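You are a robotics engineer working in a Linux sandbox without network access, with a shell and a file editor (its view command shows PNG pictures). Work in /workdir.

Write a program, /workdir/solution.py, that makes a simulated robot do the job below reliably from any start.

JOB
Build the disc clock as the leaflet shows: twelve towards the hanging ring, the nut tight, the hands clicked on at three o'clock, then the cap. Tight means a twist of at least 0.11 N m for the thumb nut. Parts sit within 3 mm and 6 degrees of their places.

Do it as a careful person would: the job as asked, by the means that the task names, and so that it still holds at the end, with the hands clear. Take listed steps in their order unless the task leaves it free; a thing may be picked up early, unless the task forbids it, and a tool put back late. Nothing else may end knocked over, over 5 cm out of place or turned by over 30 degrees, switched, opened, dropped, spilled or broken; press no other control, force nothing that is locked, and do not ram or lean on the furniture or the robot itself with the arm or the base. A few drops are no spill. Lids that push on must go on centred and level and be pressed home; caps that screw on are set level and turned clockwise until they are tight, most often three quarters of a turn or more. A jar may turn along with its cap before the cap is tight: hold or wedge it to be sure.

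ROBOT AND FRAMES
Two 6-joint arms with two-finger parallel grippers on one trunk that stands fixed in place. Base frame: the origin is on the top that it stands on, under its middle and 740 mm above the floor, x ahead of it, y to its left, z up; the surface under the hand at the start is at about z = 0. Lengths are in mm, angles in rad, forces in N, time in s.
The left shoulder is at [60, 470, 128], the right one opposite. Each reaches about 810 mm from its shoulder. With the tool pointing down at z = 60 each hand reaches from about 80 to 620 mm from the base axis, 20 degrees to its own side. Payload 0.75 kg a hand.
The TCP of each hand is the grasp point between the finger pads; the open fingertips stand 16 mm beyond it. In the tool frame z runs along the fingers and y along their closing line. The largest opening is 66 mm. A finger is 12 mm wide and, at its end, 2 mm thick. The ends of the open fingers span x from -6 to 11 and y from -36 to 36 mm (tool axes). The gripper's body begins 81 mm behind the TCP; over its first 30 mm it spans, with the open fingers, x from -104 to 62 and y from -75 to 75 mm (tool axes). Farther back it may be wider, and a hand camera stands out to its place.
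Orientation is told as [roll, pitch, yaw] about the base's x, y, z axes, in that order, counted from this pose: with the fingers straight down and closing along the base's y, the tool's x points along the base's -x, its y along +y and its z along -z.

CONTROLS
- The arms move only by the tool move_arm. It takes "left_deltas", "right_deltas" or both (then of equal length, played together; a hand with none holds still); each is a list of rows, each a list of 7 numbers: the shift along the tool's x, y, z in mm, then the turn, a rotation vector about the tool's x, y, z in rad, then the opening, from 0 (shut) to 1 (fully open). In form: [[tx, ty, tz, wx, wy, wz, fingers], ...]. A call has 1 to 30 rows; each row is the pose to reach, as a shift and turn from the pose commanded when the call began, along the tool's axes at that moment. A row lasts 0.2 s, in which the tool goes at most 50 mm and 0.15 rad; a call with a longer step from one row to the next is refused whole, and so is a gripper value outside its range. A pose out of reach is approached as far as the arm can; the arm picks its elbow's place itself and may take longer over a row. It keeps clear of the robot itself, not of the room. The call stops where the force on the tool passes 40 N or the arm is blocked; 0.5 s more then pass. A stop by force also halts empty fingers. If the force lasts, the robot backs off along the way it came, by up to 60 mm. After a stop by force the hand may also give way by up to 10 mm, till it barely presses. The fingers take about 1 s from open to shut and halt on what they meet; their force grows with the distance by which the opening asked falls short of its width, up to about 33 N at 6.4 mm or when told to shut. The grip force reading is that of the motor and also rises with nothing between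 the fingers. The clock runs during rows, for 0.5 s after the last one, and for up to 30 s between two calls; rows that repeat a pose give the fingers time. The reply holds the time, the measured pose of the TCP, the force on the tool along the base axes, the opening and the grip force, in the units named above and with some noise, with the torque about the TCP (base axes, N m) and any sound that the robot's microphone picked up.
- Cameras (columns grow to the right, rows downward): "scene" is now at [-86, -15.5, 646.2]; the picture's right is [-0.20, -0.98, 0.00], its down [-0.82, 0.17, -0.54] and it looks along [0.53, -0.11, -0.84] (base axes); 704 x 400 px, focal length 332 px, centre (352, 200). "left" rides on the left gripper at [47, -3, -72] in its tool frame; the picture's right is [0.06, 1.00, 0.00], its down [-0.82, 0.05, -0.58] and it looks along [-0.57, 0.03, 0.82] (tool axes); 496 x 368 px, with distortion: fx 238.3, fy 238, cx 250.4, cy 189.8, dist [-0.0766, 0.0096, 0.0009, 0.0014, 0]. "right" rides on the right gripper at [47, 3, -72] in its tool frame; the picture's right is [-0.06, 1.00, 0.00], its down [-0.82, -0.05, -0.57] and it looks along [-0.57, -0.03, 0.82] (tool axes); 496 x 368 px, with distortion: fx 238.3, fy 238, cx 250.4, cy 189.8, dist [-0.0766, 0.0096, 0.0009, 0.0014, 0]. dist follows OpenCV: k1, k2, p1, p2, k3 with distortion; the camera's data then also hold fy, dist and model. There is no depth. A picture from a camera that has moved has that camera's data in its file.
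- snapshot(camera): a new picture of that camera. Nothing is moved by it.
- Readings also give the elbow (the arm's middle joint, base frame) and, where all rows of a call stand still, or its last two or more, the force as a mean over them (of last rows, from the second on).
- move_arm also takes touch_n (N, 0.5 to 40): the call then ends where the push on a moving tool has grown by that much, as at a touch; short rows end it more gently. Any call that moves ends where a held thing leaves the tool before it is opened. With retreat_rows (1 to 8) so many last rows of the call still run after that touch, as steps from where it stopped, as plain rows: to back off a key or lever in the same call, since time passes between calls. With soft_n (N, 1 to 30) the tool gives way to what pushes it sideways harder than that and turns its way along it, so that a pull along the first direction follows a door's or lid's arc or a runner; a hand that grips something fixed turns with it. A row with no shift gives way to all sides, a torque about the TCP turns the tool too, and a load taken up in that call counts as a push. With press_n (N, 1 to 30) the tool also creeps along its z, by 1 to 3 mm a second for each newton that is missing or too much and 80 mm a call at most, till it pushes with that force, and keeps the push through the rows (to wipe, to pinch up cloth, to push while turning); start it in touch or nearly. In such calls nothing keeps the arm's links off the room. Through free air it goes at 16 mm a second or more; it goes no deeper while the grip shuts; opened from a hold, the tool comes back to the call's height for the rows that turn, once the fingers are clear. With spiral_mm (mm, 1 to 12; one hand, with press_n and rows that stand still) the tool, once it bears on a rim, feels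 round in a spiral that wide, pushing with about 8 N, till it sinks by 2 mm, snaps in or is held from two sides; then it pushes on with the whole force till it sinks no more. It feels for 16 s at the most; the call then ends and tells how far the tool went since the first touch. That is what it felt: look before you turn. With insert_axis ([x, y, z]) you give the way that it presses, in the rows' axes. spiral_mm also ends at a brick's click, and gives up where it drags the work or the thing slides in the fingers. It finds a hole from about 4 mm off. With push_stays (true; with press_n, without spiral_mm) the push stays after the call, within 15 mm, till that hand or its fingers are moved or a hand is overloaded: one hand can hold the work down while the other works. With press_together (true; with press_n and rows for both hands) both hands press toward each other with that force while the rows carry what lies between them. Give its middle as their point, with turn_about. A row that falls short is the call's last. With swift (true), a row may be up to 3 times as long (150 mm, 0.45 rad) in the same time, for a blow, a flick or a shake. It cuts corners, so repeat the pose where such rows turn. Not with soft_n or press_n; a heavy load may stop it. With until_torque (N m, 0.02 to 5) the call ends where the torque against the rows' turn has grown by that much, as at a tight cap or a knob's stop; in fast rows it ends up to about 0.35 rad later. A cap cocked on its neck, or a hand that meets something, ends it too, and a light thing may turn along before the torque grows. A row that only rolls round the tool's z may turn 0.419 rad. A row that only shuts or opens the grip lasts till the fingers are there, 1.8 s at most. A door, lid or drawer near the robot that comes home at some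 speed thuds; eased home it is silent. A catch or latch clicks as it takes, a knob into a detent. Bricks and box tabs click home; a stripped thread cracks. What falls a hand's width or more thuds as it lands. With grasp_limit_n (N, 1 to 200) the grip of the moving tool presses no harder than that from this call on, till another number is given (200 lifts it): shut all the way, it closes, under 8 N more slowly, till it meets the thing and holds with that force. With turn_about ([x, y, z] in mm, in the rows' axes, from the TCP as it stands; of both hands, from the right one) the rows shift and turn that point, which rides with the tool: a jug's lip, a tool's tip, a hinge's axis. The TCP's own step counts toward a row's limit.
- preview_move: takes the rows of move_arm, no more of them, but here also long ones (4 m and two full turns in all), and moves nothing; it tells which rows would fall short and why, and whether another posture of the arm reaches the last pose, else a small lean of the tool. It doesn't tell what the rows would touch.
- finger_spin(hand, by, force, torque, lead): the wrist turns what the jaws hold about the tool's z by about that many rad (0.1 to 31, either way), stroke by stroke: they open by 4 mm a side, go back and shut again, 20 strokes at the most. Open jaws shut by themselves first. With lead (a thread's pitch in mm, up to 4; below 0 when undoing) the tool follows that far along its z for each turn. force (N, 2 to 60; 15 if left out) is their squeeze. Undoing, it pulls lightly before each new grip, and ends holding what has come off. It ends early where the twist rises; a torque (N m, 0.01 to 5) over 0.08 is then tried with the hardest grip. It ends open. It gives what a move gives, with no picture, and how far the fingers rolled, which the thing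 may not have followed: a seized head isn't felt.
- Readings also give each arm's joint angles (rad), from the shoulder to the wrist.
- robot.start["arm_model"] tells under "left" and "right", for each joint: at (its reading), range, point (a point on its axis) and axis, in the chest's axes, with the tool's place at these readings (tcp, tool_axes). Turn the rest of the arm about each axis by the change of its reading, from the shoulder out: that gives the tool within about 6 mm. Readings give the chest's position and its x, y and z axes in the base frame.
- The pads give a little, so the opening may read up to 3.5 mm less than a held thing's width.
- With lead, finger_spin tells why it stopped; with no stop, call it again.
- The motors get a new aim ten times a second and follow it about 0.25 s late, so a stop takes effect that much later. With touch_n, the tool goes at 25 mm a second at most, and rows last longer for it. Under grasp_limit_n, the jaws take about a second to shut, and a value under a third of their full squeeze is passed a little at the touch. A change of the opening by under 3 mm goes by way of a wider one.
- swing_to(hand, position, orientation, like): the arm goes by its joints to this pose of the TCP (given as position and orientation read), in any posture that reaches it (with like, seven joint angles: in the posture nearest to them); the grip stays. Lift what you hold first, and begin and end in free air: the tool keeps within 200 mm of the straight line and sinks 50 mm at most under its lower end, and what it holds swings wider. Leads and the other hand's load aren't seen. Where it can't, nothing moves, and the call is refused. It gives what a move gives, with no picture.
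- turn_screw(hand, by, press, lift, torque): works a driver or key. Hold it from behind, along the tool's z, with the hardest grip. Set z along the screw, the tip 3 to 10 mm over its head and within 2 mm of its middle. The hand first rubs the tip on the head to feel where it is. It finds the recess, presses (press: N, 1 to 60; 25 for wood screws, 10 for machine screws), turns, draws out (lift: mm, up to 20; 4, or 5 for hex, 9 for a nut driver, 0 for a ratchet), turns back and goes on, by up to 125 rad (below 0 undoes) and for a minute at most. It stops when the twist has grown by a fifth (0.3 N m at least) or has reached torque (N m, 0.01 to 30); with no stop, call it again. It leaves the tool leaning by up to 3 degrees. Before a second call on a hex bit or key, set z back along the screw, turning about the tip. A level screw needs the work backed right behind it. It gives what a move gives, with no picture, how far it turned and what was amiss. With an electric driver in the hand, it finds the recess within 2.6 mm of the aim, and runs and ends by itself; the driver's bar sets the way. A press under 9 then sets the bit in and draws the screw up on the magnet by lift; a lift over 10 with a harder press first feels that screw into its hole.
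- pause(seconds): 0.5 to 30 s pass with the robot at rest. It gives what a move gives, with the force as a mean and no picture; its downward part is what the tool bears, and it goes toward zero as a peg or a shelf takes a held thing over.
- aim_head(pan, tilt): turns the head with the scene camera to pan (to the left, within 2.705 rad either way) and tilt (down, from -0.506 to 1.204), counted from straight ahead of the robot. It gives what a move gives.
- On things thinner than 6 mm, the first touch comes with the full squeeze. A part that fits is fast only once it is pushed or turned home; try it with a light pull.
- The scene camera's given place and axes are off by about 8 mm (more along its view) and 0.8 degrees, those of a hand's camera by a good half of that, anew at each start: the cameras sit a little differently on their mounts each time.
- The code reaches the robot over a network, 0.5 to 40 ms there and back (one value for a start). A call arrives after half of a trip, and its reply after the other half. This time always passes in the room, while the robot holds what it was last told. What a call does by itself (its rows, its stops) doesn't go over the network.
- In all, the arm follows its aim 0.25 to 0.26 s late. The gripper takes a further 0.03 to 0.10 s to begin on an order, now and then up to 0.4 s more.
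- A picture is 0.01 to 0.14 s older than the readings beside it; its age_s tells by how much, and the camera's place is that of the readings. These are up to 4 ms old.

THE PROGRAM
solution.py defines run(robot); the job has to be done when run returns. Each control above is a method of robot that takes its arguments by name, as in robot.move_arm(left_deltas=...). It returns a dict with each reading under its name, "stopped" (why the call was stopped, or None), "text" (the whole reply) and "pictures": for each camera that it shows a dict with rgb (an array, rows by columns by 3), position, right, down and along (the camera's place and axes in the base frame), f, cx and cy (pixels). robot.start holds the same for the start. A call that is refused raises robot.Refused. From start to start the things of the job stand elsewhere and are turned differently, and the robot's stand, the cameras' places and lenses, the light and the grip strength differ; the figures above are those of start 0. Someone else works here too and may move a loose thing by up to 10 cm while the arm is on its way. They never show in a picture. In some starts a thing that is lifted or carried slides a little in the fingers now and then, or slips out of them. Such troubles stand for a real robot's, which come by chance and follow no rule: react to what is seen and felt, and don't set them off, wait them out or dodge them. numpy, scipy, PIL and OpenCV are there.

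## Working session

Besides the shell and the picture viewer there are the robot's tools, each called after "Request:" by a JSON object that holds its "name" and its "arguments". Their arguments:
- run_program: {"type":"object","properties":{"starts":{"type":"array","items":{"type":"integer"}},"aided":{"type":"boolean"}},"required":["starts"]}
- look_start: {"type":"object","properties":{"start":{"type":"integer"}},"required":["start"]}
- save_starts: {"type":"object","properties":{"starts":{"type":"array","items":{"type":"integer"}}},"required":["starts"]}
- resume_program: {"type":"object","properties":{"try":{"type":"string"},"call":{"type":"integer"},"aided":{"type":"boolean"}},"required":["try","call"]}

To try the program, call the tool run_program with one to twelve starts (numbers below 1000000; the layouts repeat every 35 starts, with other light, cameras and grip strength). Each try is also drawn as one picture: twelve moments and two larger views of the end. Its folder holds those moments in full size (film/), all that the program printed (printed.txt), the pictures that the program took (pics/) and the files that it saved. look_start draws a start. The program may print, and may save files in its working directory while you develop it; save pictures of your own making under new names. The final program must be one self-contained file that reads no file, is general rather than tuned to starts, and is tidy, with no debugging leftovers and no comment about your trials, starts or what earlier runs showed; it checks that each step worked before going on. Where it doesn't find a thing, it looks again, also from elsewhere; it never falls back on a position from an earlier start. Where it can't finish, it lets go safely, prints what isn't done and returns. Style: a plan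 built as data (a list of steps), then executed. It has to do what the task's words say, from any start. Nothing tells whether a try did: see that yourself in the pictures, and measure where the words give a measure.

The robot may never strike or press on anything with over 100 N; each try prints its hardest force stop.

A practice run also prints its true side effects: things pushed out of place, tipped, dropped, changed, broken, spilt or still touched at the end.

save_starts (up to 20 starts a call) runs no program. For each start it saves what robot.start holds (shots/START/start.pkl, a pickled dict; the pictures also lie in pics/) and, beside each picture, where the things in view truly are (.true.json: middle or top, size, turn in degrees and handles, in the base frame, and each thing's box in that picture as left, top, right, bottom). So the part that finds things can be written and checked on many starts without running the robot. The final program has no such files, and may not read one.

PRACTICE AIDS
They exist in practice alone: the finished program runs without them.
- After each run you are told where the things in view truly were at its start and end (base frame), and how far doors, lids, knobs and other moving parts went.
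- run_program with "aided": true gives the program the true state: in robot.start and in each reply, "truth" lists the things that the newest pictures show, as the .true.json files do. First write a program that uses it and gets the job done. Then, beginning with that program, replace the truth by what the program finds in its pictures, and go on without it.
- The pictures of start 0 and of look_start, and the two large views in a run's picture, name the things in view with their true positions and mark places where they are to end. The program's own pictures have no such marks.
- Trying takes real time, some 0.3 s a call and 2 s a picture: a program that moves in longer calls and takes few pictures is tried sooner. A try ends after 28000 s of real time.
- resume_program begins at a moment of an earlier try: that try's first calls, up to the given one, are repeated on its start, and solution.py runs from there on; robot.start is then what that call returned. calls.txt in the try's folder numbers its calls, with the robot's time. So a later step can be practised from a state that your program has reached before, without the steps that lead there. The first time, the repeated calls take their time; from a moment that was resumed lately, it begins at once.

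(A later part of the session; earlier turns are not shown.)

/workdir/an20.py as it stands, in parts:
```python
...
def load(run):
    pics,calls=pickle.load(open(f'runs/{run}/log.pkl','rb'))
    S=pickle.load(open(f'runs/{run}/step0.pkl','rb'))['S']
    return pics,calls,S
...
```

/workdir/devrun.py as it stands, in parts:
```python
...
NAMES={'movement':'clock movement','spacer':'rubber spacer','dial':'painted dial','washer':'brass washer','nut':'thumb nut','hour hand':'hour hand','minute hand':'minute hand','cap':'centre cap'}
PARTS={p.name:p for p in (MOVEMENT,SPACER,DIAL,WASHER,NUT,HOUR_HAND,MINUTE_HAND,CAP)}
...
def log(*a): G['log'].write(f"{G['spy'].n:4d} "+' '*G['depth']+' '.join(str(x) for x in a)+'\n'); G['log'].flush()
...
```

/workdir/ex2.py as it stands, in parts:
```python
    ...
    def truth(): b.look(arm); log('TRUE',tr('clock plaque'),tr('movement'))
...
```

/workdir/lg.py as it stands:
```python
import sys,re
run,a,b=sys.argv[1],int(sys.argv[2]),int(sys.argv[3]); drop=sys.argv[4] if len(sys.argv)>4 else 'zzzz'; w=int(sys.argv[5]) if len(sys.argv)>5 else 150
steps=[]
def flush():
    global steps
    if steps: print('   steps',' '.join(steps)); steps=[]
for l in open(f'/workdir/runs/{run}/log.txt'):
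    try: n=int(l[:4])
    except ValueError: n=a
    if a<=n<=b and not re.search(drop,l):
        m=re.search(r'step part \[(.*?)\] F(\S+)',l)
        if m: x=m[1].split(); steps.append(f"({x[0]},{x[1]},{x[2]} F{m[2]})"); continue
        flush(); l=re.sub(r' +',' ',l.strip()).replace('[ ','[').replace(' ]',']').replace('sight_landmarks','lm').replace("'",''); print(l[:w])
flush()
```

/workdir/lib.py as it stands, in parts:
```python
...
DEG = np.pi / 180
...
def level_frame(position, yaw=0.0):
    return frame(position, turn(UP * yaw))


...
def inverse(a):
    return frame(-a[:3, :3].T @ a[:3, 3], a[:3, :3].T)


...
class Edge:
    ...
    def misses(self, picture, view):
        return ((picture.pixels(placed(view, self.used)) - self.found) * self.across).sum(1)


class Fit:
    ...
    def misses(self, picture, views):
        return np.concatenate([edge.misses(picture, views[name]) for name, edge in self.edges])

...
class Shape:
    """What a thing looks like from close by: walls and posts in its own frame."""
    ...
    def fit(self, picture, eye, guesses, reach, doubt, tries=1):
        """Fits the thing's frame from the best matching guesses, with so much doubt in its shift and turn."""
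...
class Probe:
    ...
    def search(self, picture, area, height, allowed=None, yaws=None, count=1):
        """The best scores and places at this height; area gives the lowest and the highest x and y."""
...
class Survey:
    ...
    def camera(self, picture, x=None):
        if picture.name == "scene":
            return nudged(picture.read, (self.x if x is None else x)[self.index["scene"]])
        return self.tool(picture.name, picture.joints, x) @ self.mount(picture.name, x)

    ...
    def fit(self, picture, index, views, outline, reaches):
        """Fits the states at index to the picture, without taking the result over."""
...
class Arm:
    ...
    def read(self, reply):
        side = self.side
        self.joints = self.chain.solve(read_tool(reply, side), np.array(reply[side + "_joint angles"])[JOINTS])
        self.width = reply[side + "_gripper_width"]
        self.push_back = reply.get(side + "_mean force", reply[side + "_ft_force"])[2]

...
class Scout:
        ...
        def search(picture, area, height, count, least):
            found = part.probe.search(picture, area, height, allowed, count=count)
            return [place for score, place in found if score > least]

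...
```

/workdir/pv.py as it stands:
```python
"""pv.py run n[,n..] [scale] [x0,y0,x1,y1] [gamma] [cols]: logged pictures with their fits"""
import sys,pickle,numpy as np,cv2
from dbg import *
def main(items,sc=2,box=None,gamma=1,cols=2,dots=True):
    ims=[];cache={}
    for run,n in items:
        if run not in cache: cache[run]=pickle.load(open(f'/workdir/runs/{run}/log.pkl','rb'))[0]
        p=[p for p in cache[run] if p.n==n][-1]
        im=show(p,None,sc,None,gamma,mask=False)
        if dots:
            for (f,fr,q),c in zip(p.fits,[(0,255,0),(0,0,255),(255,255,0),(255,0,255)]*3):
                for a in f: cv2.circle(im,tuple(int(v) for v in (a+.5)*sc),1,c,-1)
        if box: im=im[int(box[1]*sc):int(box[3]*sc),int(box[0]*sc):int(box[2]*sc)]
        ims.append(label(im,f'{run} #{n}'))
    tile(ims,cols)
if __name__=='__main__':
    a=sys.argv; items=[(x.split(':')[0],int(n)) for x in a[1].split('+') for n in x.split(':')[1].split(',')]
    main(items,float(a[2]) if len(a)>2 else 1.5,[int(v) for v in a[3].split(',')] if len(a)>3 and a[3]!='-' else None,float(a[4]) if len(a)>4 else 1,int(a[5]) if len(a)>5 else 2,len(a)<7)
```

```bash
cd /workdir && python3 lg.py 037_start21 428 490 'fit #|travel|search|push 0|lm #|come_down|go err' 250 | head -40; python3 lg.py 037_start25 390 400 'travel|search|push 0|lm #|come_down|go err' 170
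```

```text
429 grip 0 tip [132.4 -75.8 12.9] F-0.1 T0.04 w13.9
431 check_hold > was [3.9 -0. 17.6] y-179.6 t3.2 truth-in-tool [11.7 -4.5 12.7] <[119.6 -78.3 34.] y-4 t1>
431 check_hold [3.9 -0.3 17.7] y-175.0 t3.5 w13.9
431 put_on > minute hand
434 lm #434 right {plaque: 57} pl [203.2 46.5 0.] y-179.8 t0.0 <[200. 43. 0.] y180 t0>
434 check_hold > was [3.9 -0.3 17.7] y-175.0 t3.5 truth-in-tool [3.6 2.7 15.5] <[204.5 42. 87.] y180 t4>
434 check_hold [3.9 -0.3 17.5] y-174.9 t3.4 w13.9
437 land [-0.1 -1.1 0.1] part [0. -0.6 77.1] F-0.6 T0.01 w13.9
437 lower > minute hand
   steps (0.3,0.5,77.2 F0.7) (0.1,-0.9,72.1 F-0.2) (0.2,0.9,70.1 F0.9) (0.3,0.3,68. F2.6) (0.5,1.2,67.5 F7.2)
447 wiggle [0.5 1.2 67.5] (1.5,) part [-0.2 -2.1 67.5] F7.3 T0.01 w13.9
450 wiggle [-0.2 -2.1 67.5] (2.2,) part [-3. -1.3 63.2] F1.0 T-0.01 w13.9
   steps (-3.1,-1.1,62.1 F1.1) (-3.1,-1.1,60.6 F1.1)
453 push 3 part [-3.8 -2.6 58.4] F0.2 T0.03 w13.9
454 push 5 part [-3.7 -2.7 56.8] F5.5 T-0.01 w13.9
455 push 7 part [-3.7 -2.6 56.8] F9.8 T0.02 w13.9
456 push 10 part [-3.7 -2.6 56.7] F12.9 T0.03 w13.9
457 push 13 part [-3.8 -2.5 56.9] F15.2 T0.01 w13.9
458 push 3 part [-3.9 -2.6 57.] F2.1 T0.06 w13.9
459 !! heard: pop
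463 wiggle [-3.1 -1.1 60.6] (3.0,) part [0.5 -2.8 57.] F3.9 T0.02 w13.9
464 push 3 part [0.4 -2.8 57.] F4.0 T0.01 w13.9
465 push 5 part [0.2 -2.9 57.] F5.6 T0.04 w13.9
466 push 7 part [0.2 -2.8 56.9] F9.6 T-0.01 w13.9
467 push 10 part [0.1 -2.7 56.9] F12.8 T-0.02 w13.9
468 push 13 part [0.1 -2.6 56.9] F16.0 T0.03 w13.9
469 push 3 part [-0.1 -2.6 57.] F6.8 T-0.02 w13.9
474 wiggle [0.5 -2.8 57.] (3.0,) part [-0.2 -2.4 56.8] F2.9 T0.06 w13.7
475 push 3 part [-0.4 -2.2 56.9] F2.8 T0.00 w13.9
476 push 5 part [-0.4 -2.4 56.8] F8.8 T-0.03 w13.7
477 push 7 part [-0.5 -2.5 56.8] F8.3 T0.01 w13.9
478 push 10 part [-0.4 -2.5 56.8] F12.5 T0.03 w13.9
479 push 13 part [-0.5 -2.5 56.7] F15.7 T0.01 w13.9
480 push 7 part [-0.4 -2.5 56.8] F11.5 T0.01 w13.9
481 push 10 part [-0.5 -2.5 56.8] F12.2 T0.03 w13.9
482 push 13 part [-0.4 -2.4 56.8] F15.9 T0.02 w13.9
483 push 3 part [-0.5 -2.4 56.9] F6.3 T-0.01 w13.9
483 TROUBLE the minute hand does not go on
483 lay_down > minute hand
485 lm #485 right {board: 65, plaque: 31} pl [205.5 46. 0.] y-178.3 t0.0 <[203. 40.3 0.] y-178 t0>
393 grip 0 tip [117.8 -124. 20.4] F-0.1 T0.02 w13.8
395 check_hold > was [2.9 0. 19.2] y0.0 t1.9 truth-in-tool [4.7 1.6 19.2] <[121.5 -126. 32.] y0 t0>
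395 fit #395 [2.4 -0. 18.8] y-0.1 t2.5 q0.92 s0
395 check_hold [2.4 -0. 18.8] y-0.1 t2.5 w13.8
395 put_on > minute hand
397 lm #397 right {plaque: 56} pl [175.9 34.5 0.] y-93.8 t0.0 <[178.6 33. 0.] y-94 t0>
397 check_hold > was [2.4 -0. 18.8] y-0.1 t2.5 truth-in-tool [2.9 -2.6 19.2] <[179.7 33.7 86.] y-75 t2>
397 fit #397 [1.9 0.3 18.9] y-5.9 t2.1 q0.34 s0
397 fit #397 [2.3 -0.3 18.9] y-4.8 t0.4 q0.45 s4
397 TROUBLE the minute hand does not show in the fingers
397 lay_down > minute hand
399 lm #399 right {board: 58, plaque: 33} pl [176. 34.5 0.] y-93.8 t0.0 <[178.6 33. 0.] y-94 t0>
```

```bash
cd /workdir && python3 lg.py 037_start21 418 434 'push 0|go err' 170 | head -24; python3 pv.py 037_start21:420,422,431+037_start25:395,397+037_start17:501 1 - 0.8 3
```

```text
418 lm #418 right {board: 71, plaque: 90} pl [203.2 46.6 0.] y-179.8 t0.0 <[200. 43. 0.] y180 t0>
418 fit #418 [202.8 47.5 53.4] y90.7 t0.5 q0.83 s1
418 inspect hour hand [0.9 0.4 2.4] y0.5 t0.5 <[199. 42.5 51.] y90 t0> <[200. 43. 0.] y180 t0>
418 ===== 14 click the minute hand on at twelve
418 search #4 0.94[124. -72.]
420 travel right [124. -72. 100.] J5 0.03 err [-0.4 -1. -1.5] clr 39 w66.0
421 lm #421 right {board: 54, plaque: 12} pl [203.2 46.5 0.] y-179.8 t0.0 <[200. 43. 0.] y180 t0>
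421 search #421 0.96[124. -74.]
421 fit #421 [125.5 -71.8 9.8] y-0.3 t1.1 q0.99 s1
421 locate minute hand [125.5 -71.8 9.8] y-0.3 t1.1 <[120.5 -79.4 17.] y1 t0> probe 1.00
421 pick_up > minute hand
422 travel right [128.4 -71.9 48.3] J5 1.44 err [1. 0.3 -2.2] clr 61 w30.0
423 lm #423 right {board: 27} pl [203.2 46.5 0.] y-179.8 t0.0 <[200. 43. 0.] y180 t0>
423 fit #423 [128.6 -74.8 11.3] y0.7 t3.4 q0.90 s3
423 locate minute hand [128.6 -74.8 11.3] y0.7 t3.4 <[120.5 -79.4 17.] y1 t0> probe 0.95
425 land [0.1 -0.7 -0.4] tip [131.5 -75.4 25.4] F0.3 T0.03 w30.0
428 come_down err [1.1 -1.9 -0.9] tip [132.5 -76.7 12.9] F-0.6 T0.02 w30.0
429 grip 0 tip [132.4 -75.8 12.9] F-0.1 T0.04 w13.9
431 check_hold > was [3.9 -0. 17.6] y-179.6 t3.2 truth-in-tool [11.7 -4.5 12.7] <[119.6 -78.3 34.] y-4 t1>
431 fit #431 [3.9 -0.3 17.7] y-175.0 t3.5 q0.87 s1
431 check_hold [3.9 -0.3 17.7] y-175.0 t3.5 w13.9
431 put_on > minute hand
433 travel right [198.3 45.8 102.4] J5 -1.87 err [0.7 -0.9 0.2] clr 62 w13.9
434 lm #434 right {plaque: 57} pl [203.2 46.5 0.] y-179.8 t0.0 <[200. 43. 0.] y180 t0>Traceback (most recent call last):
  File "/workdir/pv.py", line 18, in <module>
    main(items,float(a[2]) if len(a)>2 else 1.5,[int(v) for v in a[3].split(',')] if len(a)>3 and a[3]!='-' else None,float(a[4]) if len(a)>4 else 1,int(a[5]) if len(a)>5 else 2,len(a)<7)
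    ~~~~^^^^^^^^^^^^^^^^^^^^^^^^^^^^^^^^^^^^^^^^^^^^^^^^^^^^^^^^^^^^^^^^^^^^^^^^^^^^^^^^^^^^^^^^^^^^^^^^^^^^^^^^^^^^^^^^^^^^^^^^^^^^^^^^^^^^^^^^^^^^^^^^^^^^^^^^^^^^^^^^^^^^^^^^^^^^^^^^^^^
  File "/workdir/pv.py", line 8, in main
    p=[p for p in cache[run] if p.n==n][-1]
      ~~~~~~~~~~~~~~~~~~~~~~~~~~~~~~~~~^^^^
IndexError: list index out of range
```

View /workdir/tmp/a.png

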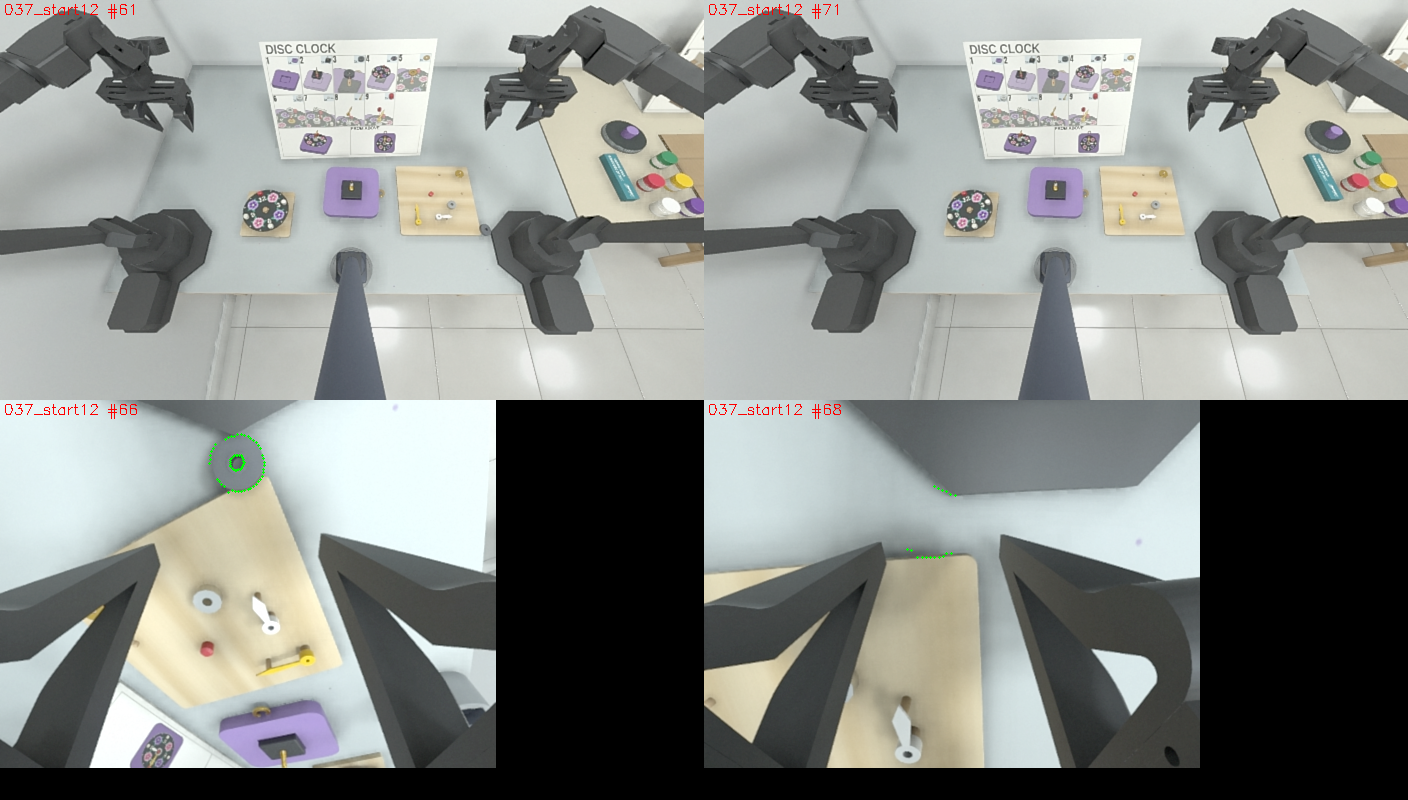

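```bash
cd /workdir && cat > tl.py <<'EOF'
import re,glob,pickle,sys,numpy as np,devrun,lib
from lib import *
from devrun import PARTS,NAMES
from dbg import tframe
devrun.log=lambda *a:None
lib.Shape.fit=lib.Shape.fit.__wrapped__
def sharp(f,p):
    v=inverse(p.camera)@f.frame
    m=np.concatenate([e.misses(p,v) for _,e in f.edges]); return (1/(1+(m/0.5)**2)).sum()/max(f.expected['thing'],25)
for d in sorted(glob.glob('runs/03[0-9]*')):
    try: L=open(d+'/log.txt').read().split('\n')
    except: continue
    P=None; prev=''
    for l in L:
        m=re.search(r'^ *(\d+) +locate (washer|hour hand|minute hand) \[(.*?)\] y(\S+)',l)
        if m:
            P=P or {p.n:p for p in pickle.load(open(d+'/log.pkl','rb'))[0]}
            p=P.get(int(m[1]))
            if p is None: continue
            p.rgb=p.rgb.astype('f4'); part=PARTS[m[2]]; x=np.array(m[3].split(),float); out=[]
            if x[2]>30: continue
            for z in (0,9,17):
                c=p.camera[:3,3]; g=level_frame(c+(x-c)*(c[2]-z)/(c[2]-x[2]),float(m[4])*DEG)
                f=part.shape.fit(p,p.camera,[g],(6,6),[2,2,1.0,.02,.02,.05])
                out.append(f"{z}: q{f.quality:.2f} m{sharp(f,p):.2f} s{f.surprise:4.1f}")
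            print(d[5:],m[1],m[2][:4],'cam',round(p.camera[2,3]),'true',p.truth[NAMES[m[2]]]['foot_top_z'][0],' | '.join(out))
EOF
python3 tl.py | awk '{print}' | cut -c1-130 | sort -k3,3 -k5,5n | awk 'NR%2==1'
```

```text
037_start17 424 hour cam 117 true 17.0 0: q0.52 m0.41 s 0.3 | 9: q0.58 m0.50 s 0.8 | 17: q1.00 m0.88 s 0.1
030_start4 337 hour cam 121 true 17.0 0: q0.54 m0.43 s 0.2 | 9: q0.65 m0.54 s 1.1 | 17: q1.00 m0.88 s 0.0
030_start26 329 hour cam 122 true 17.0 0: q0.49 m0.44 s 0.1 | 9: q0.67 m0.55 s 1.3 | 17: q1.00 m0.87 s 0.1
037_start25 351 hour cam 126 true 17.0 0: q0.44 m0.40 s 0.0 | 9: q0.63 m0.55 s 0.4 | 17: q1.00 m0.87 s 0.2
030_start31 376 hour cam 131 true 17.0 0: q0.56 m0.49 s 0.3 | 9: q0.69 m0.56 s 0.6 | 17: q1.00 m0.88 s 0.0
037_start34 351 hour cam 161 true 17.0 0: q0.53 m0.44 s 0.1 | 9: q0.84 m0.58 s 0.3 | 17: q1.00 m0.76 s 0.2
030_start4 335 hour cam 165 true 17.0 0: q0.58 m0.51 s 0.0 | 9: q0.85 m0.63 s 0.1 | 17: q0.96 m0.82 s 0.0
037_start6 372 hour cam 166 true 17.0 0: q0.65 m0.55 s 0.1 | 9: q0.86 m0.70 s 0.3 | 17: q0.93 m0.85 s 0.1
037_start21 386 hour cam 172 true 17.0 0: q0.65 m0.52 s 0.1 | 9: q0.88 m0.71 s 0.3 | 17: q0.98 m0.88 s 0.1
037_start25 415 minu cam 109 true -6.0 0: q0.93 m0.67 s 1.5 | 9: q0.48 m0.41 s 0.9 | 17: q0.42 m0.34 s 1.7
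037_start34 391 minu cam 117 true 17.0 0: q0.58 m0.48 s 0.9 | 9: q0.85 m0.69 s 7.7 | 17: q1.00 m0.79 s 0.2
037_start25 387 minu cam 119 true 17.0 0: q0.56 m0.47 s 0.5 | 9: q0.80 m0.62 s 1.0 | 17: q0.98 m0.73 s 0.2
037_start21 423 minu cam 120 true 17.0 0: q0.61 m0.52 s 0.7 | 9: q0.90 m0.70 s 7.3 | 17: q1.00 m0.80 s 0.9
030_start4 373 minu cam 122 true 17.0 0: q0.60 m0.51 s 0.5 | 9: q0.89 m0.65 s 6.4 | 17: q1.00 m0.78 s 0.3
030_start31 412 minu cam 125 true 17.0 0: q0.61 m0.54 s 0.5 | 9: q0.90 m0.69 s 4.9 | 17: q0.98 m0.77 s 0.5
037_start34 389 minu cam 163 true 17.0 0: q0.67 m0.60 s 0.3 | 9: q0.91 m0.73 s 0.5 | 17: q1.00 m0.80 s 0.4
030_start26 359 minu cam 165 true 17.0 0: q0.56 m0.57 s 0.0 | 9: q0.88 m0.62 s 0.7 | 17: q1.00 m0.80 s 0.3
037_start6 406 minu cam 168 true 17.0 0: q0.76 m0.64 s 0.2 | 9: q0.92 m0.74 s 0.3 | 17: q0.99 m0.76 s 0.3
037_start21 497 minu cam 171 true 3.0 0: q0.88 m0.66 s 0.3 | 9: q0.95 m0.68 s 0.7 | 17: q0.65 m0.51 s 0.8
037_start21 421 minu cam 173 true 17.0 0: q0.77 m0.65 s 0.2 | 9: q0.97 m0.76 s 0.3 | 17: q0.97 m0.77 s 0.5
030_start1 214 wash cam 101 true 0.0 0: q0.98 m0.73 s 2.8 | 9: q0.38 m0.35 s14.5 | 17: q0.17 m0.14 s 0.1
037_start17 195 wash cam 107 true 17.0 0: q0.36 m0.28 s 0.1 | 9: q0.84 m0.55 s22.6 | 17: q0.88 m0.72 s 2.7
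030_start23 174 wash cam 110 true 17.0 0: q0.31 m0.26 s 0.4 | 9: q0.77 m0.51 s10.0 | 17: q0.77 m0.60 s 4.0
030_start4 160 wash cam 110 true 17.0 0: q0.33 m0.25 s 0.2 | 9: q0.52 m0.40 s 2.6 | 17: q0.72 m0.57 s 1.2
037_start21 187 wash cam 112 true 17.0 0: q0.31 m0.24 s 0.4 | 9: q0.59 m0.43 s 4.4 | 17: q0.80 m0.65 s 1.2
030_start31 161 wash cam 120 true 17.0 0: q0.39 m0.29 s 0.4 | 9: q0.61 m0.46 s 1.9 | 17: q0.77 m0.56 s 2.3
037_start34 160 wash cam 161 true 17.0 0: q0.55 m0.41 s 0.2 | 9: q0.72 m0.52 s 1.4 | 17: q0.81 m0.51 s 1.8
030_start4 158 wash cam 164 true 17.0 0: q0.56 m0.43 s 0.9 | 9: q0.67 m0.47 s 1.2 | 17: q0.73 m0.51 s 1.2
030_start26 154 wash cam 167 true 17.0 0: q0.50 m0.39 s 0.3 | 9: q0.70 m0.50 s 1.0 | 17: q0.80 m0.55 s 0.9
037_start25 164 wash cam 169 true 17.0 0: q0.56 m0.41 s 0.6 | 9: q0.69 m0.52 s 0.6 | 17: q0.77 m0.53 s 1.1
037_start21 185 wash cam 173 true 17.0 0: q0.48 m0.37 s 0.4 | 9: q0.73 m0.45 s 0.6 | 17: q0.72 m0.58 s 0.5
```

```bash
cd /workdir && ls && wc -l src/*.py
```

```text
__pycache__
an1.py
an2.py
an20.py
an21.py
an3.py
an4.py
an5.py
an6.py
an7.py
an8.py
an9.py
build.py
dbg.py
dev.py
devrun.py
ex1.py
ex2.py
ex3.py
ex4.py
ex5.py
grid.py
holds.py
k1.py
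kin.py
lg.py
lib.py
mont.py
mont2.py
pics
pv.py
runs
shots
solution.py
src
start0
sub.py
t1.py
t10.py
t11.py
t2.py
t3.py
t30.py
t4.py
t5.py
t6.py
t7.py
t8.py
t9.py
tab.py
th.py
tl.py
tmp
tp.py
tw.py
v.py
vis.py
x.py
yaws.py
z.py
  146 src/a_geometry.py
  349 src/b_picture.py
  218 src/c_survey.py
  206 src/d_arm.py
   97 src/e_parts.py
  141 src/f_room.py
  205 src/g_scout.py
  402 src/h_builder.py
   53 src/i_plan.py
 1817 total
```

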